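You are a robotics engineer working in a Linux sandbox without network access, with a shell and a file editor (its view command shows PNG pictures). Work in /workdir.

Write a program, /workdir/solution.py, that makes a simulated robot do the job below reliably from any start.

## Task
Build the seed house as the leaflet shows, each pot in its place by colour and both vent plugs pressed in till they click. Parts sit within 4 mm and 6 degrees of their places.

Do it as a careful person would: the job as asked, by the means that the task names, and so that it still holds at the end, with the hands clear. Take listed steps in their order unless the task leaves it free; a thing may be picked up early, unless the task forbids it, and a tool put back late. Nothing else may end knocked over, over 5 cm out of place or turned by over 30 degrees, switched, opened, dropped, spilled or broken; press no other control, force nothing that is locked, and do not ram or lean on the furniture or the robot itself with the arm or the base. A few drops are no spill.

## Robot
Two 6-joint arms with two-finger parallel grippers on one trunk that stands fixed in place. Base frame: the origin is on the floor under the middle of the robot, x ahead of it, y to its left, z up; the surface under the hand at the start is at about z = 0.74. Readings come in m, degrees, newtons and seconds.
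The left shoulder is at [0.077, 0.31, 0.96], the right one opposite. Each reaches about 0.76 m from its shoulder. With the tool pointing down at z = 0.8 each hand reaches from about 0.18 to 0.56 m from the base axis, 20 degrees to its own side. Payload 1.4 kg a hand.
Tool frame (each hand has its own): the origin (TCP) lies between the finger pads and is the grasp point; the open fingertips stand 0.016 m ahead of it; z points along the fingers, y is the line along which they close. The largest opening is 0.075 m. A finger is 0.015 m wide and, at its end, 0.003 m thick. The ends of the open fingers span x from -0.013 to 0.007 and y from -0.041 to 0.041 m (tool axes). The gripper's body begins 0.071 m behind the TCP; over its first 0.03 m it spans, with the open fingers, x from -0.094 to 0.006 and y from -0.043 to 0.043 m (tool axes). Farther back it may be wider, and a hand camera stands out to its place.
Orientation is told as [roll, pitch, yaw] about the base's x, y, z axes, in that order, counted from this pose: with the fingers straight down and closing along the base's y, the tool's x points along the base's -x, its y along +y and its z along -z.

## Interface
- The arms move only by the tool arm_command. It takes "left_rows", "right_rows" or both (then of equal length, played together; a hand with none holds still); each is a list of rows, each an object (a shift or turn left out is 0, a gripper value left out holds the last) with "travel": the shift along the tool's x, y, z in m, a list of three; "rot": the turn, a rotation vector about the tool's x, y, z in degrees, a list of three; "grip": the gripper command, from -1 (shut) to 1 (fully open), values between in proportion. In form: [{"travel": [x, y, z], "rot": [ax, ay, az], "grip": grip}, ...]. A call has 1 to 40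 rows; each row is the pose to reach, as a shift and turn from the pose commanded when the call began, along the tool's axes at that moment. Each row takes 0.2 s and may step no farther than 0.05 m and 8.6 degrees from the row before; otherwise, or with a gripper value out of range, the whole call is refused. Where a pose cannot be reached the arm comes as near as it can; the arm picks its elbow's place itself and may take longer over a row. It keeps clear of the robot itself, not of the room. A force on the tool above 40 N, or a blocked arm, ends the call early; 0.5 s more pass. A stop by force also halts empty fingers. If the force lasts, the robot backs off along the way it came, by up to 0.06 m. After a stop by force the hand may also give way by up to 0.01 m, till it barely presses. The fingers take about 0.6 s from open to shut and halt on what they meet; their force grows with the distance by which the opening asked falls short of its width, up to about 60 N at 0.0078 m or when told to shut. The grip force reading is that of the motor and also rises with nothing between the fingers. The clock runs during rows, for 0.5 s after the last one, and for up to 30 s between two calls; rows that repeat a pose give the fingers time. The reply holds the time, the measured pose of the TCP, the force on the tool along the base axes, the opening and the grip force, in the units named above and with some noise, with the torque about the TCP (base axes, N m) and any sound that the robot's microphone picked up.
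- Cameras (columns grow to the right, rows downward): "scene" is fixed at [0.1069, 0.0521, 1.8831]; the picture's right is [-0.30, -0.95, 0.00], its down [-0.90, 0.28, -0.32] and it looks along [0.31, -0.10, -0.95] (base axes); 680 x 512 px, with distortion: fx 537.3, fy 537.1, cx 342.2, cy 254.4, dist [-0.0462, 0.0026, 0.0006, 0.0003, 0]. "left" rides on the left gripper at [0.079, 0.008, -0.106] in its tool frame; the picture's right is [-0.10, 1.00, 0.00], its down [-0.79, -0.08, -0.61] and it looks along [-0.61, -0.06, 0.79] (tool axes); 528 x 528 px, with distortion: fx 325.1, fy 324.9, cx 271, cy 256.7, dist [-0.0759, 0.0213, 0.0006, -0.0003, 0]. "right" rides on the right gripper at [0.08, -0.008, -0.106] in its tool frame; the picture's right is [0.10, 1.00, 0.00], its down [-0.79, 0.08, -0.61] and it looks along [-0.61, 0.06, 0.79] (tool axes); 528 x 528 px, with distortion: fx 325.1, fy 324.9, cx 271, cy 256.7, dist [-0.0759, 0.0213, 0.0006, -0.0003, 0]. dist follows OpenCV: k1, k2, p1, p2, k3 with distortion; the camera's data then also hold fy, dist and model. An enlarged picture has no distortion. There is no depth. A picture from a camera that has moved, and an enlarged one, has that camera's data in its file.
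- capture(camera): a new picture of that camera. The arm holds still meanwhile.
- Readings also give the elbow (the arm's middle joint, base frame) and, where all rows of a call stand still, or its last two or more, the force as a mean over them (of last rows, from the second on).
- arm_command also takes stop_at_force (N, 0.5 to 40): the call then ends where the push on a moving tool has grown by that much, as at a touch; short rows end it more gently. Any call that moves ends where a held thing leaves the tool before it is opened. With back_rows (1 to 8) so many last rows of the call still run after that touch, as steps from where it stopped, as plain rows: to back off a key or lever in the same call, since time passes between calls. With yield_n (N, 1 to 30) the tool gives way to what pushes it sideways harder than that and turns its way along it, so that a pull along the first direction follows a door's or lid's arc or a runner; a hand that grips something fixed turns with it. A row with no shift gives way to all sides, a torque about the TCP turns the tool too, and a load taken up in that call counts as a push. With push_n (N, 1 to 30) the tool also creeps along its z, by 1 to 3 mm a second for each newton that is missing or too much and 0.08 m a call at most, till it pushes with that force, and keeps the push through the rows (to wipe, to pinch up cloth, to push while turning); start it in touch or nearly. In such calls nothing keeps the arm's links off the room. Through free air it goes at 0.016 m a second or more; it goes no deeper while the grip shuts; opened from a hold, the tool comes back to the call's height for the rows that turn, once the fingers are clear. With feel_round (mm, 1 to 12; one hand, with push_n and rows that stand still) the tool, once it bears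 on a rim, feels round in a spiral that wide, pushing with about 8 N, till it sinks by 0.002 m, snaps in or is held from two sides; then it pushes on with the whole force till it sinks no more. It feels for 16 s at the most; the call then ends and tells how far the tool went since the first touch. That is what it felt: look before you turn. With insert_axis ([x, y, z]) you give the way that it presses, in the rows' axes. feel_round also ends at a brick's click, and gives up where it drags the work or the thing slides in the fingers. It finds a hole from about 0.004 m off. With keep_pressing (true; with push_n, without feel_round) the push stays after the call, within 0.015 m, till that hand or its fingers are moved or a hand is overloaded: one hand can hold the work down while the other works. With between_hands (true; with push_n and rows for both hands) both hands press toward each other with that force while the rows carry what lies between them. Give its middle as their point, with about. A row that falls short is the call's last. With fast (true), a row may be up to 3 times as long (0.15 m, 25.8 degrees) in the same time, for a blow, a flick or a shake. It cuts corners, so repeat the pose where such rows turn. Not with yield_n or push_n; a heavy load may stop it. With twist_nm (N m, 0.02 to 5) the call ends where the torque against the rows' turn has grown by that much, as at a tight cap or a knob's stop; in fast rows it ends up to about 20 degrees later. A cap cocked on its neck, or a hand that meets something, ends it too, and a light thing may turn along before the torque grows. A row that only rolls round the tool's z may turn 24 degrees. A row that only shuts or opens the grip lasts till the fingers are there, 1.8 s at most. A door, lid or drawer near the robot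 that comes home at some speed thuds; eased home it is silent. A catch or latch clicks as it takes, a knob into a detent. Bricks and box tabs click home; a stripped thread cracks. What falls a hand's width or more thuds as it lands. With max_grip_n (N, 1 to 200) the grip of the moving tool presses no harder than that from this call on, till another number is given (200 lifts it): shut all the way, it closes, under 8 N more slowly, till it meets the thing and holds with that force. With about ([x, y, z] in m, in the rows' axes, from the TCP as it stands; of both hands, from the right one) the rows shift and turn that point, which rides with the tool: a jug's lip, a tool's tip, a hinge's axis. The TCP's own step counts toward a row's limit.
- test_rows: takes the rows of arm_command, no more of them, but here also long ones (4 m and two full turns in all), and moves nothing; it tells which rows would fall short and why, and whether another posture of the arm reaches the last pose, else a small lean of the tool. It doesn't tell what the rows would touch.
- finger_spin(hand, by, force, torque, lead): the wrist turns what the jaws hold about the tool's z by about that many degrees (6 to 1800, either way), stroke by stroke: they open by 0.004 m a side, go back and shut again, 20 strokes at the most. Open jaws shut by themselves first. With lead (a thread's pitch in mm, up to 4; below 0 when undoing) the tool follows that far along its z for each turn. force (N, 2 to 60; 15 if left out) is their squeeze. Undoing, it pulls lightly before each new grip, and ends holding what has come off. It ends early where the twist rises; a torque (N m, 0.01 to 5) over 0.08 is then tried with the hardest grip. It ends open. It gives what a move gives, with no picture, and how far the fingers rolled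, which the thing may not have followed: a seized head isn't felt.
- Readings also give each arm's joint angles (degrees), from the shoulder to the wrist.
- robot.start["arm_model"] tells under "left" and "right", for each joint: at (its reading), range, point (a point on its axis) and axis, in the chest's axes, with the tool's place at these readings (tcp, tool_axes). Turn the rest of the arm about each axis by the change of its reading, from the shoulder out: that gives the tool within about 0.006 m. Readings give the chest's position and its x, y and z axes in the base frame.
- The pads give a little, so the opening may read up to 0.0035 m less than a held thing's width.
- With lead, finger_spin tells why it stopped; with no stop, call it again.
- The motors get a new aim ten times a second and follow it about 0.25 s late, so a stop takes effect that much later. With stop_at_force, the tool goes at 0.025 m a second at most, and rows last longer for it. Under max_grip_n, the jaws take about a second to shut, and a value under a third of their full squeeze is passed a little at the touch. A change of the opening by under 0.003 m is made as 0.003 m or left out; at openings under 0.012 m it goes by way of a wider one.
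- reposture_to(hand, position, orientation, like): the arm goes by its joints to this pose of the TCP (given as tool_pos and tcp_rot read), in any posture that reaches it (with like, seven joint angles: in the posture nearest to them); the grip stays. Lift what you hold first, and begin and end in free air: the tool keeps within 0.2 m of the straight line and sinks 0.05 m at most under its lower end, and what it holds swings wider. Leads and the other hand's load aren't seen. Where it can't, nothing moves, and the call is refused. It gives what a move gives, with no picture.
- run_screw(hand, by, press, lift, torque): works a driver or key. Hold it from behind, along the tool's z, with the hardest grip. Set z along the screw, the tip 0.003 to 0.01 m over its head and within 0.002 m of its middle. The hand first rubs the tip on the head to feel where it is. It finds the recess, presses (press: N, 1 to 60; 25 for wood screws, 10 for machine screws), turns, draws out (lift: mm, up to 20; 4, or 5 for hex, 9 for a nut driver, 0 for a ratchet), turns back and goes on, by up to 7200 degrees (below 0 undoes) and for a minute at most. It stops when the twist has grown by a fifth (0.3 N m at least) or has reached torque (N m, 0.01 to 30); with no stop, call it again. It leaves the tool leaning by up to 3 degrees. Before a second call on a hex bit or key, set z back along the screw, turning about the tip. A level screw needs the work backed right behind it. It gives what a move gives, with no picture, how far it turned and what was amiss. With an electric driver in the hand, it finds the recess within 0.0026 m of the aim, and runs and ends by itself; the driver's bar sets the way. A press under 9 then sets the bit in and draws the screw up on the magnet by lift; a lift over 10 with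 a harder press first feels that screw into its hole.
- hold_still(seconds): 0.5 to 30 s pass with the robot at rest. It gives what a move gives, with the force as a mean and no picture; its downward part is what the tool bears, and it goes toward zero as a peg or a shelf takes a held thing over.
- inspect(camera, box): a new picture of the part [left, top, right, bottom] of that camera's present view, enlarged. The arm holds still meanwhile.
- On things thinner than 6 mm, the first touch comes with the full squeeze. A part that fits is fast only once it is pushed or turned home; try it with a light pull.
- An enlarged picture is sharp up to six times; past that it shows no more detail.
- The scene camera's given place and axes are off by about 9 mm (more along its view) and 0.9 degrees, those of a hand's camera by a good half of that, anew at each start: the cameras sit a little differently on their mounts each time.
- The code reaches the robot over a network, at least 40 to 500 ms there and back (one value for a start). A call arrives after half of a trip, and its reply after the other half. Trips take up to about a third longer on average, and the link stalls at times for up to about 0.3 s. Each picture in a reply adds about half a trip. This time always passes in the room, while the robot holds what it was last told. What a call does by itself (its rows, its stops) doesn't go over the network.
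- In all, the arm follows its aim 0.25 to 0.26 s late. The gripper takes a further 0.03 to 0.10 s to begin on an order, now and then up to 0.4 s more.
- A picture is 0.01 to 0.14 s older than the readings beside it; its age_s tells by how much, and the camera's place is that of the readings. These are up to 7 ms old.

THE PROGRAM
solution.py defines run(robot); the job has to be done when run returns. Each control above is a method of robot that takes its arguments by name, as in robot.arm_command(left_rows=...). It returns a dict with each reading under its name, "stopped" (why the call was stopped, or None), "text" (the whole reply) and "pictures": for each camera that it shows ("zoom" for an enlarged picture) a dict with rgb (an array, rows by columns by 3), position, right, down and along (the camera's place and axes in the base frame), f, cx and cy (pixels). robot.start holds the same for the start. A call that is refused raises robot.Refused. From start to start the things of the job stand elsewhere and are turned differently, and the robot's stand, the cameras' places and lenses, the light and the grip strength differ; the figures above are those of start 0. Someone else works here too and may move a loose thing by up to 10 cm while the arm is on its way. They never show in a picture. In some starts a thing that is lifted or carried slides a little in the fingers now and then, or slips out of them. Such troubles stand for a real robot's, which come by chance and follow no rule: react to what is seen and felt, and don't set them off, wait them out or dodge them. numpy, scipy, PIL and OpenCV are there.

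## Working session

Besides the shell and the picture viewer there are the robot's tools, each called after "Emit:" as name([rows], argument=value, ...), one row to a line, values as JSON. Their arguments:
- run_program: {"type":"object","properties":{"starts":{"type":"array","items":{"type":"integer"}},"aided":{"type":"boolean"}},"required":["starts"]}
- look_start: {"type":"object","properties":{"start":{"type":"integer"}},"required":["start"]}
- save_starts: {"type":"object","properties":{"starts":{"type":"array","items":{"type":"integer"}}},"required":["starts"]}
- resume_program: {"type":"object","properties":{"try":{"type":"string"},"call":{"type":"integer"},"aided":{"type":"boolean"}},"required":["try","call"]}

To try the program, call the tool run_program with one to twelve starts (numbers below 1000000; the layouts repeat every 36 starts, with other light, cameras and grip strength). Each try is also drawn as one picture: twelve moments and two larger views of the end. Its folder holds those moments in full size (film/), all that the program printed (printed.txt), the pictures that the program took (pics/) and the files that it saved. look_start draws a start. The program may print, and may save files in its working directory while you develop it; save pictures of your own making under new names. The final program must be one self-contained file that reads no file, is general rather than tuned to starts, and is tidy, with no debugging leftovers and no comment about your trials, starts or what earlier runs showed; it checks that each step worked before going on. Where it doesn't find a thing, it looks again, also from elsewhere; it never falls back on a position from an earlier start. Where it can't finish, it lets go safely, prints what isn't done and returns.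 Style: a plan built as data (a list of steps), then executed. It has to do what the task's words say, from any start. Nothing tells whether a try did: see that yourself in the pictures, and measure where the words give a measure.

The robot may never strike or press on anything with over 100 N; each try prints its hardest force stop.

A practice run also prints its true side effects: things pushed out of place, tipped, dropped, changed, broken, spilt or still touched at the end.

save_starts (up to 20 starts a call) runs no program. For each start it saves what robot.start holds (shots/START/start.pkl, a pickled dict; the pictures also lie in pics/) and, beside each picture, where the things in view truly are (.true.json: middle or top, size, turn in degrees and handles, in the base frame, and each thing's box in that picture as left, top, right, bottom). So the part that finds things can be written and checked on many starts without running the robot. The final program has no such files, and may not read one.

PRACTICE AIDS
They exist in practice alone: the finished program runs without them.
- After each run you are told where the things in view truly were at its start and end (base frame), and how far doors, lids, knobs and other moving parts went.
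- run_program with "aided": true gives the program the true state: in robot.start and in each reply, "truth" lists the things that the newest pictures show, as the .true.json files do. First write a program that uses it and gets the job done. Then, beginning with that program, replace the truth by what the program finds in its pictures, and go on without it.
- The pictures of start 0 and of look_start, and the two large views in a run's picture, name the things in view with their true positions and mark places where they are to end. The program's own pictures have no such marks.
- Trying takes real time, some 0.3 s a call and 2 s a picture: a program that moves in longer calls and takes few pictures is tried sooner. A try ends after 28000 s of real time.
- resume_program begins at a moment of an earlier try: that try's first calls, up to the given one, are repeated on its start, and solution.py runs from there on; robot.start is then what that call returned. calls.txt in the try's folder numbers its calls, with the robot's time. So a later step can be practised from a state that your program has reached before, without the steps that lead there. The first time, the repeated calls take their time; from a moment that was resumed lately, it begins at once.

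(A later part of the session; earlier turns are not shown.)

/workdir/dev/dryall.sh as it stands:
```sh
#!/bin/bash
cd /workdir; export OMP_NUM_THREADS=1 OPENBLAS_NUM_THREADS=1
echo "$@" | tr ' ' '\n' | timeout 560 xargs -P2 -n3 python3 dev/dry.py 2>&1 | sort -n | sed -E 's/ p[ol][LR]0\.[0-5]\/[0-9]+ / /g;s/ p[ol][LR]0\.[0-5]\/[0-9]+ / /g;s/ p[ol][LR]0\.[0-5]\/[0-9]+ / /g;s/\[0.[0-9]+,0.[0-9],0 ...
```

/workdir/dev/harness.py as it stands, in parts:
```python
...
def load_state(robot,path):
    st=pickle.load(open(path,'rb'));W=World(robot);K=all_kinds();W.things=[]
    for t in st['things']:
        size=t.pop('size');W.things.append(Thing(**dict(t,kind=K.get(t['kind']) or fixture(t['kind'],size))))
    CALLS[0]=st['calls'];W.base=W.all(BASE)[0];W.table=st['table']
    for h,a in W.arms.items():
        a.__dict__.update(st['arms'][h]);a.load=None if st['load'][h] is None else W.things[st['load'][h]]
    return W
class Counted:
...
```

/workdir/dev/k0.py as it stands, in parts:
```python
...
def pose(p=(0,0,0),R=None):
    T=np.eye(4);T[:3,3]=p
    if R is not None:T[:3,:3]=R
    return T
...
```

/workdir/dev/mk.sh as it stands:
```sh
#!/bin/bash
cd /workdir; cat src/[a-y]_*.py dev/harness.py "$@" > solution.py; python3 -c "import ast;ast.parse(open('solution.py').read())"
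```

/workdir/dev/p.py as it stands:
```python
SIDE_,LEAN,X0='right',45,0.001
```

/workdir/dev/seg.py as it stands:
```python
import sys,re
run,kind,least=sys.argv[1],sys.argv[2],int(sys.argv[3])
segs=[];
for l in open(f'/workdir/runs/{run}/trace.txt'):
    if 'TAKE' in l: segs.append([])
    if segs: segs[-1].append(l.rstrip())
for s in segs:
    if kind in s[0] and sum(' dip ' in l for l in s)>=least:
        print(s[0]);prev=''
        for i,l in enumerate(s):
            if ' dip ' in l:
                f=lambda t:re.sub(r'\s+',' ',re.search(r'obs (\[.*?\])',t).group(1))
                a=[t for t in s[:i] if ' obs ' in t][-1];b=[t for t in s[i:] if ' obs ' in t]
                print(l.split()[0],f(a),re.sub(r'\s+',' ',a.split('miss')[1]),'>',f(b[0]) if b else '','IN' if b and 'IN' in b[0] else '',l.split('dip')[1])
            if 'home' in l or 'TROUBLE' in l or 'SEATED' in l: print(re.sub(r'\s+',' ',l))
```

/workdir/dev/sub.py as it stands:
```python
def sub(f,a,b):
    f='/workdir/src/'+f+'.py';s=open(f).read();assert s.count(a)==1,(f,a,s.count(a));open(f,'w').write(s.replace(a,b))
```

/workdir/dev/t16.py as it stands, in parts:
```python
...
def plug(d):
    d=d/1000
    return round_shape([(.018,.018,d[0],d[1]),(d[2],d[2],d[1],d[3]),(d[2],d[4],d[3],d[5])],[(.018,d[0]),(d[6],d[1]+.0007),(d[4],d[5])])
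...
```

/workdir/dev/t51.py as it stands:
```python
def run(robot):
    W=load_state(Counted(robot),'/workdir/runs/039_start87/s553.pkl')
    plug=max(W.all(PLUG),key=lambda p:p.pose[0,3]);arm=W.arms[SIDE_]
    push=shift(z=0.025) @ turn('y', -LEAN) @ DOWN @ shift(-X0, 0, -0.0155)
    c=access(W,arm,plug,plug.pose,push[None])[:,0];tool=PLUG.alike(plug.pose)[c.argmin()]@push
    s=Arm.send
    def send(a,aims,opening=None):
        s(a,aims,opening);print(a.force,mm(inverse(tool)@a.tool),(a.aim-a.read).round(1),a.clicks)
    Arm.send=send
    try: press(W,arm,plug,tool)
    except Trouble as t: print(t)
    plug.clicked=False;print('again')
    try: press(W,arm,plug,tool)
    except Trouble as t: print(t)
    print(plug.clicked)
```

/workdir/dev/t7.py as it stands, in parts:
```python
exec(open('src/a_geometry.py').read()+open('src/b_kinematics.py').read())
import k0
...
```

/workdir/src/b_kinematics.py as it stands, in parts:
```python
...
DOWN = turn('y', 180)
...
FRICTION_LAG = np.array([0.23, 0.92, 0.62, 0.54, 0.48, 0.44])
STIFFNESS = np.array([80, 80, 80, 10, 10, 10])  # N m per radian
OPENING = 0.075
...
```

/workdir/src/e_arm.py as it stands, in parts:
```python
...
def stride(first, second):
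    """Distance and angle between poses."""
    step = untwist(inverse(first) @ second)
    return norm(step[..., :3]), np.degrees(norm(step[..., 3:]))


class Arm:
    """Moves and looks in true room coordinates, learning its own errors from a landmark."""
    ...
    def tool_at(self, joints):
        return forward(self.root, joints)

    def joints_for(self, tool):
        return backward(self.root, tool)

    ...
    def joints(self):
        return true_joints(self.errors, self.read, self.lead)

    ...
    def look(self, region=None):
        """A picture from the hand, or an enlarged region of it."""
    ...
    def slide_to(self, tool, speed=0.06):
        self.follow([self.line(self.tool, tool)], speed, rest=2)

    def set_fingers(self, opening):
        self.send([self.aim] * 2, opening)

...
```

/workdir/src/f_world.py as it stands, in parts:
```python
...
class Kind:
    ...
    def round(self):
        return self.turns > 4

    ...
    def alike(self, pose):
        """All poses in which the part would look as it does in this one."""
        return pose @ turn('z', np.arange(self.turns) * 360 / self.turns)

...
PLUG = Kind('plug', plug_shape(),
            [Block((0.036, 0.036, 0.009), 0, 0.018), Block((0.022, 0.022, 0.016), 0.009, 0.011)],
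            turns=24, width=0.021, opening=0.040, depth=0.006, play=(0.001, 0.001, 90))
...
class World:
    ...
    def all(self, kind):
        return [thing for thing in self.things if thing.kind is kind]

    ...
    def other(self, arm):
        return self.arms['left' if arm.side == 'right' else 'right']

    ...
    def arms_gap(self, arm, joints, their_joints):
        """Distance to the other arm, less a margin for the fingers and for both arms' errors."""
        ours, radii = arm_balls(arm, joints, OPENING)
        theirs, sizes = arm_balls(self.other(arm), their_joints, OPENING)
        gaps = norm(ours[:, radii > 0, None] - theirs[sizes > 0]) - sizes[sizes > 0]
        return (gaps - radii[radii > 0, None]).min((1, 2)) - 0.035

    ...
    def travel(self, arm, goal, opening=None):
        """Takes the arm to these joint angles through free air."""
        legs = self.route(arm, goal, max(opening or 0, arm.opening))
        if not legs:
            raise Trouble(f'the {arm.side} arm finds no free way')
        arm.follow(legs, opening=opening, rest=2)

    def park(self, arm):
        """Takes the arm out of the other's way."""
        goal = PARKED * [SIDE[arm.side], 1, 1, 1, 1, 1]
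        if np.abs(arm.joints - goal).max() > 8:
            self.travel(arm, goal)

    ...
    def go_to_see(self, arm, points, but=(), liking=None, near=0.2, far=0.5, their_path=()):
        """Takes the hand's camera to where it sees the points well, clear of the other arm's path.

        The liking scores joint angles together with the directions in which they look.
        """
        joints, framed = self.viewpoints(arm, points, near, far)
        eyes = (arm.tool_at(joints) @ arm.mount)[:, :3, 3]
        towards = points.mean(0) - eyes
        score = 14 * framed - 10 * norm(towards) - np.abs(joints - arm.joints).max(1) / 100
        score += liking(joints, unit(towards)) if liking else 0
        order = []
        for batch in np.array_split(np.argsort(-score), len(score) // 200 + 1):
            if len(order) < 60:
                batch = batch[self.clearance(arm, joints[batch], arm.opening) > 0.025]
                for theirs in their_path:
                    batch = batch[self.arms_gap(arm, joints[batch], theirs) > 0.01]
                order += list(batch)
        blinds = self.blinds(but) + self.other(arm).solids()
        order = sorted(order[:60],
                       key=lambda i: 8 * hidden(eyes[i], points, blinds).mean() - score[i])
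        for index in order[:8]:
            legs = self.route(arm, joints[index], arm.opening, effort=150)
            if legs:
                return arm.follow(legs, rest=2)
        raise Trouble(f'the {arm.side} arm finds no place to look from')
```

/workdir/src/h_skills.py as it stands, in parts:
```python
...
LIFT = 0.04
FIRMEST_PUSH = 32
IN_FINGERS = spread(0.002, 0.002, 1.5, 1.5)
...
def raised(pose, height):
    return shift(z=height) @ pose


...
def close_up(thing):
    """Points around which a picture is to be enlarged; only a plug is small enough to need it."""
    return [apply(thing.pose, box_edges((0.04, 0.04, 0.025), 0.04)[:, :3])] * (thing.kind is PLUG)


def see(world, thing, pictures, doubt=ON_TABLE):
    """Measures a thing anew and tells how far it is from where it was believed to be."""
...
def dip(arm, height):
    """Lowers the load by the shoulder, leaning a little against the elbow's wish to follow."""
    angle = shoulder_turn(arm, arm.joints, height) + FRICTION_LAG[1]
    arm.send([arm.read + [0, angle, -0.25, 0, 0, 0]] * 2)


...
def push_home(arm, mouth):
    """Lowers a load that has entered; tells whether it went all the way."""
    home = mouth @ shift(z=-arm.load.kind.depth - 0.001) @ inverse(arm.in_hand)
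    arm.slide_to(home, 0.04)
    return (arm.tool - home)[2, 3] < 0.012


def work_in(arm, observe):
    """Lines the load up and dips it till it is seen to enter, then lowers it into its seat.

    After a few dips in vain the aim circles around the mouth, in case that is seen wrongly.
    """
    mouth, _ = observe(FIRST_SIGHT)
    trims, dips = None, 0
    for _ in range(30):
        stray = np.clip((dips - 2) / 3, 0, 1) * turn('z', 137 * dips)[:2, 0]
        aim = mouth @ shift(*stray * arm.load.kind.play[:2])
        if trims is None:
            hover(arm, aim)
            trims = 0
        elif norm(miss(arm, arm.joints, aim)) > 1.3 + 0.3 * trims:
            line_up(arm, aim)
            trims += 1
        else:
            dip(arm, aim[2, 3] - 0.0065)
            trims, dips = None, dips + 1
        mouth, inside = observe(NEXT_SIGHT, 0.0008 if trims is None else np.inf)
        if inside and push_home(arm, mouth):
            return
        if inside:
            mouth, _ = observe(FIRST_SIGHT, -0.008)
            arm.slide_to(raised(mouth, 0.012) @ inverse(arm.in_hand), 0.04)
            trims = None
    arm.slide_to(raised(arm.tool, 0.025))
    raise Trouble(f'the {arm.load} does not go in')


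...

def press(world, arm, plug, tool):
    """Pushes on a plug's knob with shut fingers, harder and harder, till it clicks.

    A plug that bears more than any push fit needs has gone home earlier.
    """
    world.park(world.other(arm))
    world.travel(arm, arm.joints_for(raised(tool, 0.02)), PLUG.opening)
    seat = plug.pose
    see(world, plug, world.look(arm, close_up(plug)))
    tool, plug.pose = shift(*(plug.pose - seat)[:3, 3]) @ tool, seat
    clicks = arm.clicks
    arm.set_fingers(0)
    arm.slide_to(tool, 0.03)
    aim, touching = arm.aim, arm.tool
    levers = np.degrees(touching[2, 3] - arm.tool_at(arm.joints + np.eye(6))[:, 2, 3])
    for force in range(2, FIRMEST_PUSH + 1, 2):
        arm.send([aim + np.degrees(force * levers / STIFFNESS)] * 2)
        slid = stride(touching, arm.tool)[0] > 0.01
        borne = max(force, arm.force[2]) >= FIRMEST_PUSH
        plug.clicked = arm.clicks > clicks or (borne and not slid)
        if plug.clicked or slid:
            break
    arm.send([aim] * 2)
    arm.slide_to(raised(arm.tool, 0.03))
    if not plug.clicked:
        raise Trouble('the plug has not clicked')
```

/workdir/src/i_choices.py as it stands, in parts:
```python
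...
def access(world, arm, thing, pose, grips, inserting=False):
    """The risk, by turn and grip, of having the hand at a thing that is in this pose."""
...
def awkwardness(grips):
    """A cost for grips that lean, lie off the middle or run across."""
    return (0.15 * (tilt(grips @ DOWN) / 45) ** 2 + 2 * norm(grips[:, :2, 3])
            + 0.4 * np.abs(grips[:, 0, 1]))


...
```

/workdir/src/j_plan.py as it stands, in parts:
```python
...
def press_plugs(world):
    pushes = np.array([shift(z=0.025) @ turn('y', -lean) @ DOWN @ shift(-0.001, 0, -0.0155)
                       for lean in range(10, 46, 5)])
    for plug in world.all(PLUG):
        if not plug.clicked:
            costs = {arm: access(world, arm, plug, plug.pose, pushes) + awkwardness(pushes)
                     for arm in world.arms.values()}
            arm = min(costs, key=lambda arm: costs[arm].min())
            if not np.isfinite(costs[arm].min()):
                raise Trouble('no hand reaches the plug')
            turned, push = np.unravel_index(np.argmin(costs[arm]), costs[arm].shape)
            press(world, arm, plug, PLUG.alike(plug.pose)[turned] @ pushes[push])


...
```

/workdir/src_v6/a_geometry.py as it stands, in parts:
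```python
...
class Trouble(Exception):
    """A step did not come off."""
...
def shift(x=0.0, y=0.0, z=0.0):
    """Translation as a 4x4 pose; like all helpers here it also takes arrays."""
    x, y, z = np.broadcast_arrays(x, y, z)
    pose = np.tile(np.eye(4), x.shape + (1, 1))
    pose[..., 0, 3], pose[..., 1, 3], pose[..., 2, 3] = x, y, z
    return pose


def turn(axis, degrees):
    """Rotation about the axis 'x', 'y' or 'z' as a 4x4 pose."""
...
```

Emit:
resume_program(try="039_start87", call=553)

```text
start 87: the program ran to its end; ended at 953 s after 30 calls; force stops 0; side effects: none; picture: runs/043_start87/film.png
truly, at the start (base frame, m): seed house base middle [0.536, 0.06, 0.754], turned -5.0 degrees; seedling pot middle [0.401, 0.215, 0.763], turned -71.0 degrees; seedling pot middle [0.638, 0.223, 0.763], turned -67.0 degrees; seedling pot middle [0.393, 0.309, 0.763], turned -14.0 degrees; seedling pot middle [0.61, 0.305, 0.763], turned 57.0 degrees; seedling pot middle [0.504, 0.302, 0.763], turned 96.0 degrees; seedling pot middle [0.495, 0.23, 0.763], turned 173.0 degrees; corner post middle [0.522, -0.361, 0.808], turned -96.0 degrees; corner post middle [0.574, -0.367, 0.808], turned -96.0 degrees; corner post middle [0.47, -0.355, 0.808], turned -96.0 degrees; corner post middle [0.419, -0.349, 0.808], turned -96.0 degrees; long pane middle [0.473, -0.232, 0.796], turned 19.0 degrees; long pane middle [0.461, -0.198, 0.796], turned 19.0 degrees; short pane middle [0.449, -0.164, 0.796], turned 19.0 degrees; short pane middle [0.438, -0.13, 0.796], turned 19.0 degrees; seed house roof middle [0.585, 0.515, 0.758], turned -52.0 degrees
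truly, at the end (base frame, m): seed house base middle [0.462, 0.024, 0.754], turned 10.0 degrees; seedling pot middle [0.392, 0.046, 0.773], turned -106.0 degrees; seedling pot middle [0.529, 0.005, 0.773], turned -102.0 degrees; seedling pot middle [0.518, 0.068, 0.773], turned -19.0 degrees; seedling pot middle [0.403, -0.018, 0.773], turned 7.0 degrees; seedling pot middle [0.467, -0.007, 0.773], turned 62.0 degrees; seedling pot middle [0.455, 0.057, 0.773], turned -161.0 degrees; corner post middle [0.345, 0.08, 0.808], turned 10.0 degrees; corner post middle [0.371, -0.068, 0.808], turned -80.0 degrees; corner post middle [0.552, 0.118, 0.808], turned -80.0 degrees; corner post middle [0.578, -0.03, 0.808], turned -80.0 degrees; long pane middle [0.475, -0.049, 0.818], turned 10.0 degrees; long pane middle [0.449, 0.099, 0.818], turned 10.0 degrees; short pane middle [0.358, 0.006, 0.818], turned 100.0 degrees; short pane middle [0.565, 0.043, 0.818], turned -80.0 degrees; seed house roof middle [0.463, 0.025, 0.881], turned -170.0 degrees
[ 1.3  0.4 -2.2] [-13.2 503.1 -96.6  -7.2  32.5 -13. ] [ 0.2 -0.5 -0.6  0.5 -0.5  0.3] 0
[ 0.  -0.4  2.8] [-11.3   1.2 -13.7   0.1   0.1   0. ] [ 0.1  1.1 -0.1 -0.  -0.3  0.2] 0
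[-1.4 -1.5  1.1] [ -9.6   0.4 -12.    0.3   0.3   0.1] [ 0.   0.8 -0.2 -0.  -0.1  0.2] 0
[-0.5  0.4  2.4] [-5.2  0.2  0.5 -0.3 -0.2 -0. ] [-0.1  0.9  1.4 -0.9  0.1 -0.3] 0
[-8.  -6.5  1.6] [-6.1  0.8  3.3 -0.5 -1.1  0.1] [-0.1  1.5  1.2  2.4  0.3 -0.2] 0
[1.4 1.  5.8] [-5.6  1.1  3.4 -0.6 -1.   0.1] [-0.1  2.3  1.7  3.9  0.3 -0.2] 0
[-3.5 -1.8  5.8] [-4.6  1.   4.  -0.6 -0.9  0.1] [-0.1  3.   2.2  5.5  0.4 -0.2] 0
[-1.   0.6  9.1] [-3.6  1.2  4.5 -0.7 -0.7  0. ] [-0.1  3.6  2.7  6.9  0.5 -0.2] 0
[-2.2 -0.6 10.7] [-2.1  0.9  4.8 -0.8 -0.5  0. ] [-0.   4.5  3.   8.5  0.4 -0.2] 0
[-0.1  0.  12.4] [-0.9  1.   5.5 -0.8 -0.2  0. ] [-0.   5.   3.8  9.7  0.5 -0.3] 0
[-2.5 -1.8 13.3] [ 0.2  0.5  5.8 -0.6 -0.   0.1] [-0.   5.7  4.3 11.1  0.8 -0.4] 0
the right arm fell short: stopped in row 2 (right hand): the arm was blocked (hand on something outside); the commanded pose is now the measured one
again
[ 0.2 -1.1 -2.5] [-11.2   2.8 -12.4  -0.2   0.2  -0.2] [ 0.  -1.1 -1.   1.   0.1  0.5] 1
[ 0.4  0.2 -2.9] [-11.6   2.5 -12.5  -0.2   0.2  -0.2] [ 0.  -1.1 -0.9  0.8  0.2  0.4] 1
[-1.5 -0.1  2.1] [-2.6  1.8 -0.4 -0.2 -0.1  0.3] [-0.2  1.2  0.4 -0.4 -0.4  0.1] 1
[-2.7 -1.3  3.4] [-2.1  1.6  0.5 -0.2 -0.2  0.5] [-0.2  2.   0.6  1.6 -0.3  0. ] 1
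[-0.1 -0.3  6.5] [-1.5  1.9  0.7 -0.3 -0.   0.5] [-0.2  2.6  1.3  2.9 -0.2 -0. ] 1
[-4.3 -2.3  6.8] [-0.4  1.8  1.3 -0.3  0.   0.5] [-0.3  3.3  1.7  4.5 -0.1 -0.1] 1
[-0.7  0.6 10.1] [ 0.4  2.1  1.6 -0.4  0.1  0.5] [-0.3  4.1  2.2  6.1 -0.  -0.1] 1
[-3.3 -2.  11.4] [ 1.6  2.4  2.2 -0.5  0.4  0.5] [-0.3  4.7  2.7  7.5 -0.  -0.1] 1
[-1.1 -0.3 13.6] [ 2.9  2.3  2.7 -0.4  0.5  0.6] [-0.4  5.4  3.2  9.   0.2 -0.3] 1
[-3.5 -2.6 14.7] [ 4.7  2.4  2.5 -0.5  0.9  0.6] [-0.4  6.2  3.7 10.2  0.2 -0.3] 1
[-4.7 -1.9 15.4] [ 5.5  2.8  3.  -0.6  1.2  0.6] [-0.4  6.8  4.3 11.6  0.2 -0.3] 1
the right arm fell short: stopped in row 2 (right hand): the arm was blocked (hand on something outside); the commanded pose is now the measured one
False
```

```bash
cd /workdir && python3 - <<'E'
exec(open('dev/sub.py').read())
s=open('src/h_skills.py').read()
i=s.index('def press(')
s=s[:i]+'''def bear_down(arm):
    """Pushes straight down, harder and harder; tells whether what is below has gone home.

    It has if it clicks, or if it bears more than any push fit needs.
    """
    aim, touching, clicks = arm.aim, arm.tool, arm.clicks
    levers = np.degrees(touching[2, 3] - arm.tool_at(arm.joints + np.eye(6))[:, 2, 3])
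    with contextlib.suppress(Trouble):  # the robot itself ends a push that gets too hard
        for force in range(2, 41, 2):
            arm.send([aim + np.degrees(force * levers / STIFFNESS)] * 2)
            if arm.clicks > clicks or stride(touching, arm.tool)[0] > 0.008 + 0.0005 * force:
                break
            if arm.force[2] > FIRMEST_PUSH:
                clicks -= 1
                break
    arm.send([aim] * 2)
    return arm.clicks > clicks


def press(world, arm, plug, tool):
    """Presses a plug home by its knob, with shut fingers."""
    world.park(world.other(arm))
    world.travel(arm, arm.joints_for(raised(tool, 0.02)), PLUG.opening)
    seat, clicks = plug.pose, arm.clicks
    see(world, plug, world.look(arm, close_up(plug)))
    tool, plug.pose = shift(*(plug.pose - seat)[:3, 3]) @ tool, seat
    arm.set_fingers(0)
    arm.slide_to(tool, 0.03)
    plug.clicked = arm.clicks > clicks or bear_down(arm)
    arm.slide_to(raised(arm.tool, 0.03))
    if not plug.clicked:
        raise Trouble('the plug has not clicked')


'''
s=s.replace('''    aim, touching, clicks = arm.aim, arm.tool, arm.clicks
''','''    aim, touching, clicks, borne = arm.aim, arm.tool, arm.clicks, False
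''').replace('''            if arm.clicks > clicks or stride(touching, arm.tool)[0] > 0.008 + 0.0005 * force:
                break
            if arm.force[2] > FIRMEST_PUSH:
                clicks -= 1
                break
    arm.send([aim] * 2)
    return arm.clicks > clicks
''','''            slid = stride(touching, arm.tool)[0] > 0.008 + 0.0005 * force
            borne = arm.force[2] > FIRMEST_PUSH and not slid
            if arm.clicks > clicks or borne or slid:
                break
    arm.send([aim] * 2)
    return arm.clicks > clicks or borne
''')
open('src/h_skills.py','w').write(s)
sub('b_kinematics','[80, 80, 80, 10, 10, 10])  # N m per radian','[80, 80, 80, 20, 20, 20])  # N m per radian, roughly')
sub('h_skills','''    trims, dips = None, 0
''','''    trims, dips, clicks = None, 0, arm.clicks
''')
sub('h_skills','''        if inside and push_home(arm, mouth):
            return
''','''        if (inside and push_home(arm, mouth)) or arm.clicks > clicks:
            return
''')
sub('j_plan','access(world, arm, plug, plug.pose, pushes) + awkwardness(pushes)','access(world, arm, plug, plug.pose, pushes) + 2 * awkwardness(pushes)')
E
dev/mk.sh dev/p.py dev/t51.py
```

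```text
(no output)
```

Emit:
resume_program(try="039_start87", call=553)

```text
start 87: the program ran to its end; ended at 955 s after 30 calls; force stops 0; side effects: none; picture: runs/044_start87/film.png
truly, at the start (base frame, m): seed house base middle [0.536, 0.06, 0.754], turned -5.0 degrees; seedling pot middle [0.401, 0.215, 0.763], turned -71.0 degrees; seedling pot middle [0.638, 0.223, 0.763], turned -67.0 degrees; seedling pot middle [0.393, 0.309, 0.763], turned -14.0 degrees; seedling pot middle [0.61, 0.305, 0.763], turned 57.0 degrees; seedling pot middle [0.504, 0.302, 0.763], turned 96.0 degrees; seedling pot middle [0.495, 0.23, 0.763], turned 173.0 degrees; corner post middle [0.522, -0.361, 0.808], turned -96.0 degrees; corner post middle [0.574, -0.367, 0.808], turned -96.0 degrees; corner post middle [0.47, -0.355, 0.808], turned -96.0 degrees; corner post middle [0.419, -0.349, 0.808], turned -96.0 degrees; long pane middle [0.473, -0.232, 0.796], turned 19.0 degrees; long pane middle [0.461, -0.198, 0.796], turned 19.0 degrees; short pane middle [0.449, -0.164, 0.796], turned 19.0 degrees; short pane middle [0.438, -0.13, 0.796], turned 19.0 degrees; seed house roof middle [0.585, 0.515, 0.758], turned -52.0 degrees
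truly, at the end (base frame, m): seed house base middle [0.462, 0.024, 0.754], turned 10.0 degrees; seedling pot middle [0.392, 0.046, 0.773], turned -106.0 degrees; seedling pot middle [0.529, 0.005, 0.773], turned -102.0 degrees; seedling pot middle [0.518, 0.068, 0.773], turned -19.0 degrees; seedling pot middle [0.403, -0.018, 0.773], turned 7.0 degrees; seedling pot middle [0.467, -0.007, 0.773], turned 62.0 degrees; seedling pot middle [0.455, 0.057, 0.773], turned -161.0 degrees; corner post middle [0.345, 0.08, 0.808], turned 10.0 degrees; corner post middle [0.371, -0.068, 0.808], turned -80.0 degrees; corner post middle [0.552, 0.118, 0.808], turned -80.0 degrees; corner post middle [0.578, -0.03, 0.808], turned -80.0 degrees; long pane middle [0.474, -0.05, 0.818], turned 10.0 degrees; long pane middle [0.447, 0.099, 0.818], turned 10.0 degrees; short pane middle [0.358, 0.006, 0.818], turned 100.0 degrees; short pane middle [0.565, 0.043, 0.818], turned -80.0 degrees; seed house roof middle [0.461, 0.024, 0.881], turned -170.0 degrees
[ 1.3  0.4 -2.2] [-13.2 503.1 -96.6  -7.2  32.5 -13. ] [ 0.2 -0.5 -0.6  0.5 -0.5  0.3] 0
[ 0.  -0.4  2.8] [-11.3   1.2 -13.7   0.1   0.1   0. ] [ 0.1  1.1 -0.1 -0.  -0.3  0.2] 0
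[-1.4 -1.5  1.1] [ -9.6   0.4 -12.1   0.3   0.3   0.1] [ 0.   0.8 -0.2  0.  -0.1  0.2] 0
[-0.8  0.1  2.6] [-4.8  0.4  0.3 -0.2 -0.4  0. ] [-0.2  1.   0.9 -0.5  0.4 -0.3] 0
[-0.8  0.4  5.3] [-4.1  0.6  0.6 -0.4 -0.3 -0. ] [-0.1  1.8  1.4  0.4  0.1 -0.3] 0
[-0.2  0.1  6.3] [-4.1  0.5  2.1 -0.4 -0.6 -0. ] [-0.1  2.5  1.6  1.8  0.2 -0.2] 0
[-3.6 -2.7  7. ] [-5.8  1.1  5.1 -0.6 -1.4  0.1] [-0.1  2.9  1.9  3.9  0.3 -0.1] 0
[-1.1 -0.6  8.1] [-6.7  1.2  7.1 -0.6 -1.9  0.2] [-0.1  3.5  2.3  5.6  0.5 -0.2] 0
[-1.  -0.1 11.1] [-6.5  1.1  8.3 -0.7 -2.1  0.3] [ 0.   4.2  2.6  6.9  0.4 -0.2] 0
[-1.  -0.3 10.8] [-6.8  1.5 10.6 -0.8 -2.4  0.5] [ 0.   4.7  3.1  8.3  0.4 -0.3] 0
[ 0.4  0.9 11.4] [-3.2  1.5 16.5 -0.6 -2.3  0.4] [-0.   4.6  3.6  9.9  0.7 -0.3] 0
[ 2.4  1.6 -1.2] [-9.5  0.6 12.9 -0.4 -3.1  0.3] [ 0.1 -0.3  0.1  4.4  0.4  0. ] 0
[-1.2 -0.3 -3.5] [-28.2   1.1  -5.7  -0.5  -2.6   0.1] [ 0.2 -1.4 -0.3  0.3  0.2  0.1] 0
the plug has not clicked
again
[ 4.   2.1 -1.2] [-11.1  -0.4 -12.9   0.3   0.2  -0. ] [ 0.1 -0.9  0.   0.9 -0.2  0.4] 0
[ 2.1  0.7 -0.5] [ -9.8  -0.6 -13.3   0.4   0.5  -0.1] [ 0.1 -0.9  0.   0.6 -0.1  0.4] 0
[ 0.  -0.2  3. ] [-3.3  1.7 -1.6 -0.2 -0.2  0. ] [ 0.   1.   0.7 -0.5  0.3  0.2] 0
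[-1.2  0.4  4.9] [-3.3  1.9 -0.4 -0.3 -0.5  0.2] [-0.   1.7  1.   0.9  0.4  0.1] 0
[0.  0.2 5.5] [-3.4  2.6  1.1 -0.5 -0.9  0.3] [0.  2.5 1.1 2.6 0.4 0. ] 0
[2.5 2.8 7.6] [-3.4  3.   1.8 -0.6 -1.   0.3] [-0.1  3.1  1.6  3.6  0.4  0. ] 0
[-1.8 -0.5  8.2] [-2.7  3.4  3.  -0.7 -1.2  0.3] [0.1 3.9 1.8 5.  0.3 0.1] 0
[-3.9 -4.6  9.8] [-2.8  3.7  4.6 -0.7 -1.4  0.5] [ 0.   4.4  2.4  6.   0.4 -0.1] 0
[ 0.9 -0.5 12.6] [-4.7  4.8  7.7 -0.9 -2.3  0.7] [-0.1  4.9  2.7  8.3  0.5 -0.1] 0
[-2.1 -2.5 12.6] [-3.7  5.2  9.5 -1.  -2.3  0.7] [ 0.   5.4  3.2  9.4  0.5 -0.1] 0
[ 1.8  0.6 13.7] [-1.7  7.  16.2 -1.4 -2.6  0.8] [ 0.   5.1  3.7 11.6  0.3 -0.1] 0
[ 3.7  2.8 -0.8] [-9.1  5.5 11.8 -1.  -3.5  0.6] [ 0.2 -0.3 -0.2  5.2  0.1  0.2] 0
[ 0.2  0.8 -3.1] [-28.    5.8  -7.3  -1.1  -3.4   0.4] [ 0.2 -1.  -1.1  1.2 -0.   0.4] 0
the plug has not clicked
False
```

```bash
cd /workdir && python3 - <<'E'
exec(open('dev/sub.py').read())
sub('b_kinematics','[80, 80, 80, 20, 20, 20])  # N m per radian, roughly','[80, 80, 80, 10, 10, 10])  # N m per radian, roughly')
sub('j_plan','for lean in range(10, 46, 5)])','for lean in range(10, 41, 5)])')
E
cat > dev/t51.py <<'E'
def run(robot):
    W=load_state(Counted(robot),'/workdir/runs/039_start87/s553.pkl')
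    s=Arm.send
    def send(a,aims,opening=None):
        s(a,aims,opening)
        if len(aims)==2: print(a.force,((a.tool-TOOL[0])[:3,3]*1000).round(1),(a.aim-a.read).round(1)[1:4],a.clicks)
    Arm.send=send;TOOL=[np.eye(4)]
    for which,side,lean in JOBS:
        plug=which(W.all(PLUG),key=lambda p:p.pose[0,3]);arm=W.arms[side];print(side,lean)
        push=shift(z=0.025) @ turn('y', -lean) @ DOWN @ shift(-0.001, 0, -0.0155)
        c=access(W,arm,plug,plug.pose,push[None])[:,0];TOOL[0]=tool=PLUG.alike(plug.pose)[c.argmin()]@push
        try: press(W,arm,plug,tool)
        except Trouble as t: print(t)
E
echo "JOBS=[(max,'right',30),(min,'left',15),(min,'left',15)]" > dev/p.py; dev/mk.sh dev/p.py dev/t51.py
```

```text
(no output)
```

Emit:
resume_program(try="039_start87", call=553)

```text
start 87: the program ran to its end; ended at 989 s after 55 calls; force stops 0; side effects: none; picture: runs/045_start87/film.png
truly, at the start (base frame, m): seed house base middle [0.536, 0.06, 0.754], turned -5.0 degrees; seedling pot middle [0.401, 0.215, 0.763], turned -71.0 degrees; seedling pot middle [0.638, 0.223, 0.763], turned -67.0 degrees; seedling pot middle [0.393, 0.309, 0.763], turned -14.0 degrees; seedling pot middle [0.61, 0.305, 0.763], turned 57.0 degrees; seedling pot middle [0.504, 0.302, 0.763], turned 96.0 degrees; seedling pot middle [0.495, 0.23, 0.763], turned 173.0 degrees; corner post middle [0.522, -0.361, 0.808], turned -96.0 degrees; corner post middle [0.574, -0.367, 0.808], turned -96.0 degrees; corner post middle [0.47, -0.355, 0.808], turned -96.0 degrees; corner post middle [0.419, -0.349, 0.808], turned -96.0 degrees; long pane middle [0.473, -0.232, 0.796], turned 19.0 degrees; long pane middle [0.461, -0.198, 0.796],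 turned 19.0 degrees; short pane middle [0.449, -0.164, 0.796], turned 19.0 degrees; short pane middle [0.438, -0.13, 0.796], turned 19.0 degrees; seed house roof middle [0.585, 0.515, 0.758], turned -52.0 degrees
truly, at the end (base frame, m): seed house base middle [0.462, 0.024, 0.754], turned 10.0 degrees; seedling pot middle [0.392, 0.046, 0.773], turned -106.0 degrees; seedling pot middle [0.529, 0.005, 0.773], turned -102.0 degrees; seedling pot middle [0.518, 0.068, 0.773], turned -19.0 degrees; seedling pot middle [0.403, -0.018, 0.773], turned 7.0 degrees; seedling pot middle [0.467, -0.007, 0.773], turned 62.0 degrees; seedling pot middle [0.455, 0.057, 0.773], turned -161.0 degrees; corner post middle [0.345, 0.08, 0.808], turned 10.0 degrees; corner post middle [0.372, -0.068, 0.808], turned -80.0 degrees; corner post middle [0.552, 0.118, 0.808], turned -80.0 degrees; corner post middle [0.578, -0.03, 0.808], turned -80.0 degrees; long pane middle [0.476, -0.049, 0.818], turned 10.0 degrees; long pane middle [0.449, 0.099, 0.818], turned 10.0 degrees; short pane middle [0.565, 0.043, 0.818], turned -80.0 degrees; seed house roof middle [0.463, 0.025, 0.881], turned -170.0 degrees; vent plug middle [0.53, 0.037, 0.882], turned 63.0 degrees
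right 30
[-7.9 -6.2 -2.5] [-0.2  4.  19.7] [ 0.8 -0.6  0. ] 0
[-1.7 -0.3  4.4] [3.8 3.1 1.9] [1.6 1.4 0.4] 0
[0.4 0.7 7.8] [4.  3.4 0.9] [2.4 1.5 1.8] 0
[ 3.5  3.9 10.9] [3.4 3.5 0.1] [3.2 1.9 2.7] 0
[ 4.2  4.1 12.5] [ 3.   3.5 -0.5] [3.8 2.6 3.3] 0
[-11.9  -7.7   7.9] [ 2.1  2.7 -1.8] [4.7 2.5 4.5] 0
[ 2.3  2.9 15. ] [ 1.8  3.3 -2.4] [5.6 2.6 5.7] 0
[-6.4 -3.3 13.1] [ 0.6  2.5 -4.4] [6.1 3.5 6. ] 1
[5.5 4.3 5.4] [4.  3.2 1.8] [ 1.3 -0.2  0.5] 1
left 15
[-1.7  2.6 -0.9] [ 1.8 -1.7 19.9] [ 0.5  0.  -0.5] 0
[-1.7 -0.2  5.6] [-0.2 -0.4  2.5] [ 1.5  1.4 -1.1] 0
[-0.2 -0.5  8.1] [-0.2  0.   2.1] [ 2.1  1.7 -0.8] 0
[ 0.2 -1.2  9.6] [-0.3  0.1  1.8] [ 2.7  2.  -0.7] 0
[ 1.1 -2.5 13.5] [-0.3  0.5  1.2] [ 3.3  2.2 -0.3] 0
[-4.3  2.6 11.2] [-1.   0.5  0.5] [ 3.9  2.5 -0.2] 0
[-5.   2.4 12.4] [-0.8  0.7  0.2] [ 4.4  3.1 -0.1] 0
[-0.6 -0.8 16.1] [-0.6  0.9 -0.4] [4.9 3.4 0.2] 1
[-2.4  1.9  3.3] [-0.2 -0.   1.8] [ 0.9  0.9 -1.2] 1
left 15
[ 5.9 -5.   1.8] [-0.6  1.7 17.9] [-1.1  0.4 -0.7] 1
[-2.1  0.9  4.4] [0.5 1.  1.4] [ 1.6  1.  -0.6] 1
[ 1.  -1.3  9.1] [0.1 1.3 1.1] [ 2.2  1.3 -0.5] 1
[ 2.8 -2.9 11.3] [-0.1  1.1  0.7] [3.  1.4 0. ] 1
[-2.   2.4  9.7] [-0.1  1.4  0.3] [3.5 1.8 0.1] 1
[-1.2  0.3 12.3] [-0.1  1.4  0. ] [4.  2.3 0.2] 1
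[ 0.3 -0.9 15.4] [-0.1  1.4 -0.3] [4.6 2.6 0.5] 1
[-4.2  2.9 14.4] [-0.2  1.5 -0.5] [5.1 3.1 0.6] 1
[-3.5  2.3 17.7] [-0.2  1.8 -0.9] [5.7 3.4 0.8] 1
[-1.5  1.4 21.6] [-0.3  1.8 -1.2] [6.1 4.  0.8] 1
[-1.6  0.3 22.3] [-0.4  1.9 -1.5] [6.8 4.3 1. ] 1
[-0.4 -0.4 23.5] [-1.7  2.8 -3.2] [7.3 4.4 1.2] 1
[-1.6  0.8 26.2] [-1.9  2.9 -3.5] [7.8 4.8 1.3] 1
[ 0.1 -0.9 27. ] [-2.   3.2 -5.2] [8.2 5.1 1.5] 1
[-4.6  2.6 25.6] [-2.5  3.9 -8.1] [8.6 5.2 1.9] 1
[-1.9  1.5 28.9] [-2.4  3.7 -8.3] [9.2 5.6 2.1] 1
[-1.  -0.8 31.4] [-2.4  3.8 -8.6] [9.8 5.9 2.4] 1
[ 0.9 -1.   3.2] [1.7 0.1 1.9] [ 1.1  0.6 -0.4] 1
the plug has not clicked
```

```bash
cd /workdir && python3 - <<'E'
exec(open('dev/sub.py').read())
sub('h_skills','FIRMEST_PUSH = 32','FIRMEST_PUSH = 30')
sub('h_skills','for force in range(2, 41, 2):','for force in range(2, FIRMEST_PUSH + 1, 2):')
sub('h_skills','borne = arm.force[2] > FIRMEST_PUSH and not slid','borne = max(force, arm.force[2]) >= FIRMEST_PUSH and not slid')
sub('h_skills','if it bears more than any push fit needs.','if it bears the most that a push fit may need.')
E
python3 dev/seg.py 039_start92 roof 1; sed -n '/STEP put the roof/,/STEP set the plugs/p' runs/039_start48/trace.txt | grep -v STATE | cut -c1-150 | head -24; grep -B12 -A6 "out of reach" runs/039_start91/trace.txt | grep -v STATE | cut -c1-330 | head -30
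```

```text
 526 TAKE roof left cost 0.53 lean 35 [0.59 0.6 ] -> [0.37 0.06 0.86]
550 [ 0.5 -0.8 4.5 -0.5 0.4 -0.1]  [-0.2 0. -0.2] > [-0.4 -0.4 -3.6 0.1 1.3 -0.1]   [-3.8, 2.1, 0.6]
578 [ 0.2 -0.2 5. 0.7 1.1 0. ]  [-0.6 0.6 0.1] > [ 1. -0.7 -2.6 1. 1.2 -0.3]   [-2.7, 2.1, 1.7]
591 [ 0.8 -0.7 8.2 0.7 0.2 0. ]  [-0.4 0.7 0.1] > [ 1.1 -0.8 -3. 1.3 0.8 -0.3]   [-7.7, 4.2, 0.3]
607 [-0.1 -0.9 4.5 0.2 0.3 0. ]  [-0.7 -0.1 0.1] > [-0.2 -0.2 -3.5 0.9 0.8 -0.3]   [-2.7, 1.5, 1.1]
636 [-0.1 -0.2 5.8 1.6 1.3 -0. ]  [-0.9 0.8 -0. ] > [-0.4 -2.2 -0.8 1.2 1.9 -0.2]   [-3.4, 1.9, 1.7]
655 [ 0.7 -0.5 5.2 0.3 -0.3 0.1]  [-0. 0.4 0.1] > [ 0.2 0.2 -4.3 0.9 0.3 -0.2]   [-4.2, 1.4, 0.4]
670 [ 0.5 0.9 5.3 -0.8 -0.5 0.2]  [-0.2 1.9 0.5] > [ 1.2 -0.1 -0. -0.8 -0.3 0. ]   [-3.5, 2.2, 1.7]
699 [-0.1 -1.2 6.2 2.3 1.4 0. ]  [-1. -0.1 0.2] > [ 2.2 -3.9 -0.1 2.4 1.5 -0.2]   [-5.6, 3.8, 0.2]
728 [ 1.4 0.1 4.8 0. -0.7 -0.2]  [ 0.7 0.9 -0.6] > [-0.7 0.1 -4.4 0.7 0.4 -0.1]   [-4.2, 2.8, -0.5]
748 [-0.8 0.2 6.4 0.8 0.5 -0. ]  [-1.7 1.4 0. ] > [ 0.4 -0.7 -3.4 1.1 0.7 -0.3]   [-3.5, 2.3, 0.5]
765 [ 0.6 -1.4 6.5 -0.2 -0.2 -0. ]  [-0.3 -0.2 -0. ] > [ 0.6 -0.8 -4.5 0.7 0.5 -0.3]   [-3.2, 1.7, 0.0]
782 [ 0.8 1.1 4.8 -0.1 -0.3 0.1]  [0.1 1.9 0.3] > [ 2.3 -0.6 1.2 0.1 -0.2 -0.1]   [-5.1, 2.7, 1.9]
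796 [-0.8 -1.5 7.4 0.2 0.3 -0.1]  [-1.8 -0.2 -0.3] > [ 0.2 -2.1 -4. 0.6 0.7 -0.4]   [-2.9, 1.6, 1.1]
 799 TROUBLE the roof does not go in
831 [ 0.3 -0.1 5.5 0.4 0.2 0.1]  [-0.5 0.9 0.3] > [ 0.9 0.7 -4.6 1. 0.7 -0.2]   [0.1, -0.2, 0.6]
846 [ 0.8 -0.6 7.2 0.8 0.6 0. ]  [-0.2 0.7 0.1] > [ 1.7 -1.4 -3.1 1.4 1.1 -0.1]   [-3.5, 2.1, 0.9]
859 [ 0.5 -0.9 7.8 -0.5 -0.3 -0. ]  [-0.5 0.5 -0. ] > [ 0.1 0.4 -5.5 0.5 0.6 -0.3] IN  [-4.1, 1.8, 0.4]
 862 home True [ 1.2 -0.8 1. -0.1 -0.3 0. ]
 865 SEATED roof [-0.6 -0.1 -0.8 -0.5 -0.4 0.1]
 437 STEP put the roof on cpu 93
 437 TAKE roof left cost 0.06 lean 15 [0.25 0.44] -> [0.36 0.   0.86]
 440       fit roof 0.86 222 [-2.3 -4.7  1.   0.5 -1.1  0. ] #242
 442   closed 0.0137 off [ 2.3  0.   2.7 -0.3 -0.4  0.1]
 444       fit roof 0.84 172 [ 0.9 -0.4 -0.7 -0.  -0.3 -0.2] #243
 449       fit base 0.4 107 [ 1.6 -2.2 -1.6 -0.4 -0.1  0.5] #244
 449   TROUBLE the base is not where it was
 454       fit base 0.6 86 [ 0.9  4.9 -0.8  0.  -0.2 -0.1] #245
 454   FOUND base [0.363, 0.001, 0.739] 0.0
 460       fit base 0.56 234 [ 1.5 -8.  -1.4 -0.2 -0.   0.1] #246
 460       fit roof 0.88 483 [-0.   5.2 -1.   0.4  0.6  0. ] #247
 460    obs [ 0.5  1.6 12.6 -0.3  1.1 -0.1] new [-0.   5.2 -1. ] miss [-1.4 -0.2 -0.4] 
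 469       fit base 0.58 228 [ 1.7 -7.7 -1.  -0.1  0.   0. ] #248
 469       fit roof 0.89 520 [ 0.1 -0.7 -1.5 -0.2 -0.1 -0. ] #249
 469    obs [ 0.3 -0.3  4.3  0.3 -0.3  0.1] new [ 0.1 -0.7 -1.5] miss [-0.3 -1.   0.3] 
 470    dip [-2.6, 2.7, 0.0]
 472       fit base 0.57 216 [ 1.6 -8.  -1.1 -0.2  0.   0.1] #250
 472       fit roof 0.89 528 [ 0.4  0.   1.2  0.1 -0.2  0. ] #251
 472    obs [-0.6 -1.3 -6.4 -0.7  0.7  0.1] new [0.4 0.  1.2] miss [ 0.5 -0.3  0.2] IN
 473    home True [ 1.5  0.1  0.1 -0.1 -0.1  0.1]
 473   let go [5.1, -4.4, 1.4] [ 0.2 -1.1  1.2 -0.9 -0.1  0.6]
 476       fit base 0.52 110 [ 1.7 -7.7 -1.1 -0.1  0.1  0. ] #252
 476       fit roof 0.85 255 [ 0.6 -0.8 -0.7 -0.2 -0.   0.1] #253
 476   SEATED roof [ 0.6 -0.8 -0.7 -0.2 -0.   0.1]
 339    obs [ 0.2 -3.8 15.5 -0.5  0.6  0.1] new [ 1.3 -1.5 -0.9] miss [-0.6 -8.9  0.3] 
 347       fit base 0.69 136 [-1.3  2.   0.4 -0.   0.   0.3] #181
 347       fit long pane 0.89 768 [-0.   0.6  0.8  0.1 -0.1 -0.1] #182
 347       fit post 0.88 296 [ 0.2  0.4  0.3  0.   0.1 -0.1] #183
 347       fit post 0.95 300 [-0.3 -0.6 -0.1 -0.   0.   0.1] #184
 347    obs [ 0.2  1.5  9.   1.1 -0.6  0.2] new [-0.   0.6  0.8] miss [-0.4  0.   1. ] 
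 348    dip [-2.9, -4.5, -0.4]
 351       fit base 0.75 134 [-0.9  2.   0.3 -0.  -0.1 -0. ] #185
 351       fit long pane 0.86 687 [ 0.3 -0.  -0.3 -0.1  0.   0.4] #186
 351       fit post 0.9 275 [ 0.   0.2  0.1 -0.4 -1.   0.1] #187
 351       fit post 0.95 295 [-0.1 -0.2 -0.   0.3 -0.   0.2] #188
 351    obs [ -1.4  -0.4 -10.8  -1.2   0.9  -0.1] new [ 0.3 -0.  -0.3] miss [-0.1  2.3 -0.3] IN
 352   ! arm_command None ['right hand out of reach, approached as far as the arm can: row 7 (row 7: the arm would meet the other arm; short by 0.006 m and 0.0 degrees)']
 353   TROUBLE the right arm fell short: out of reach
 361       fit base 0.76 225 [-1.3  1.2  0.  -0.   0.3 -0.2] #189
 361       fit long pane 0.84 777 [-1.2 -0.  -0.5  0.1 -0.2 -0.2] #190
 361       fit post 0.97 351 [-0.2  0.5  0.1 -0.3  0.2  0. ] #191
 361       fit post 0.95 323 [-0.1 -0.1  0.  -0.1 -0.5  0.1] #192
 361    obs [-3.3 -2.7 19.9 -0.   0.2 -0. ] new [-1.2 -0.  -0.5] miss [-2.6 -8.2 -0.3] 
 369       fit base 0.76 225 [-1.2  1.3  0.1 -0.1  0.2 -0.2] #193
```

```bash
cd /workdir && cat > dev/dips.py <<'E'
import glob,re,collections,sys
S=collections.defaultdict(list)
for d in sorted(glob.glob(f'runs/{sys.argv[1]}_*')):
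    kind=None;n=0
    for l in open(d+'/trace.txt'):
        if ' TAKE ' in l:
            kind=re.sub(r'(blue|orange|yellow) ','',l.split('TAKE ')[1].split(' left')[0].split(' right')[0]);n=0
        elif ' dip ' in l:n+=1
        elif 'home True' in l:
            S[kind].append(n)
            if n>5: print(d,kind,n)
for k,v in S.items():print(k,sorted(collections.Counter(v).items()))
E
python3 dev/dips.py 039
```

```text
runs/039_start61 long pane 6
runs/039_start79 roof 6
runs/039_start92 roof 16
pot [(1, 72)]
post [(1, 30), (2, 7), (3, 5), (4, 2), (5, 4)]
long pane [(1, 17), (2, 5), (4, 1), (6, 1)]
short pane [(1, 19), (2, 2), (3, 2), (4, 1)]
roof [(1, 7), (2, 2), (3, 1), (6, 1), (16, 1)]
plug [(1, 23), (2, 1)]
```

```bash
cd /workdir && python3 - <<'E'
exec(open('dev/sub.py').read())
sub('h_skills','dip(arm, aim[2, 3] - 0.0065)','dip(arm, aim[2, 3] - 0.0065 - 0.001 * min(dips, 5))')
sub('h_skills','After a few dips in vain the aim circles around the mouth, in case that is seen wrongly.','Dips in vain get deeper and then circle around the mouth, in case that is seen wrongly.')
sub('f_world','self.arms_gap(arm, joints[batch], theirs) > 0.01]','self.arms_gap(arm, joints[batch], theirs) > 0.02]')
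E
dev/dryall.sh 15 19 18 25 7 11 29 31 20 22 3 9 | cut -c1-220; dev/mk.sh dev/full.py
```

```text
3 BASER(0.52,0.07,4)>(0.35,-0.06,90) t18 poR0.0/10 loR0.1/30 loR0.1/25 shR0.1/30 shR0.1/25 roL0.1/20fr0.75 t25
7 t10 poL0.4/-15 loR0.1/20 loR0.3/45 shR0.2/40 shR0.0/15 roL0.1/30 plL0.7/50 t18
9 poL0.0/0>T BASEL(0.42,0.09,92)>(0.31,-0.06,90) t28 poR0.0/10 loR0.1/20 loR0.0/15 shR0.1/25 shR0.0/15 roL0.0/15fr0.75 t35
11 poL0.0/0>T BASEL(0.51,0.09,92)>(0.37,0.08,90) t16 poR0.3/50 loR0.1/20 loR0.3/45 shR0.1/20 shL0.1/35 roL0.1/15 t23
15 BASEL(0.54,0.06,175)>(0.41,0.02,180) t9 poR0.1/25 loR0.1/20 loR0.3/45 shR0.1/20 shR0.5/55 roL0.5/25 t16
18 poL0.0/0>T BASEL(0.49,0.14,91)>(0.32,0.14,90) t14 poR0.1/35 loR0.1/25fr0.88 loL0.2/35 shR0.1/25 shL0.0/20 roL0.1/35fr0.75 t21
19 poL0.0/-5>T BASEL(0.44,0.16,9)>(0.32,0.14,-0) t11 poR0.1/25 loR0.1/30 loL0.1/20 shL0.1/25 shL0.1/10 roL0.5/25 t19
20 BASEL(0.46,0.09,-2)>(0.38,0.08,20) t17 poR0.0/15 loR0.1/25 loL0.2/40 shL0.1/30 shR0.1/20 roL0.5/35 t24
22 BASEL(0.47,0.09,4)>(0.38,0.06,20) t17 poR0.1/30 loR0.2/35 loR0.1/20 shL0.1/30 shR0.1/20 roL0.5/20 t25
25 BASEL(0.37,0.11,-179)>(0.37,0.06,-150) t15 poL0.3/-25 loR0.1/35 loR0.1/20 shL0.1/25 shR0.1/20 roL0.1/10 t23
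29 t9 poL0.2/-15 poL0.5/-10 loR0.2/40 loR0.1/20 shR0.3/50 shR0.0/15 roL0.1/15fr0.88 plL0.6/50 t17
31 t9 poR0.2/-20 poR0.3/-20 poR0.4/-25 loR0.1/25 loR0.0/15 shR0.4/50 shR0.0/15 roL0.1/25 t17
```

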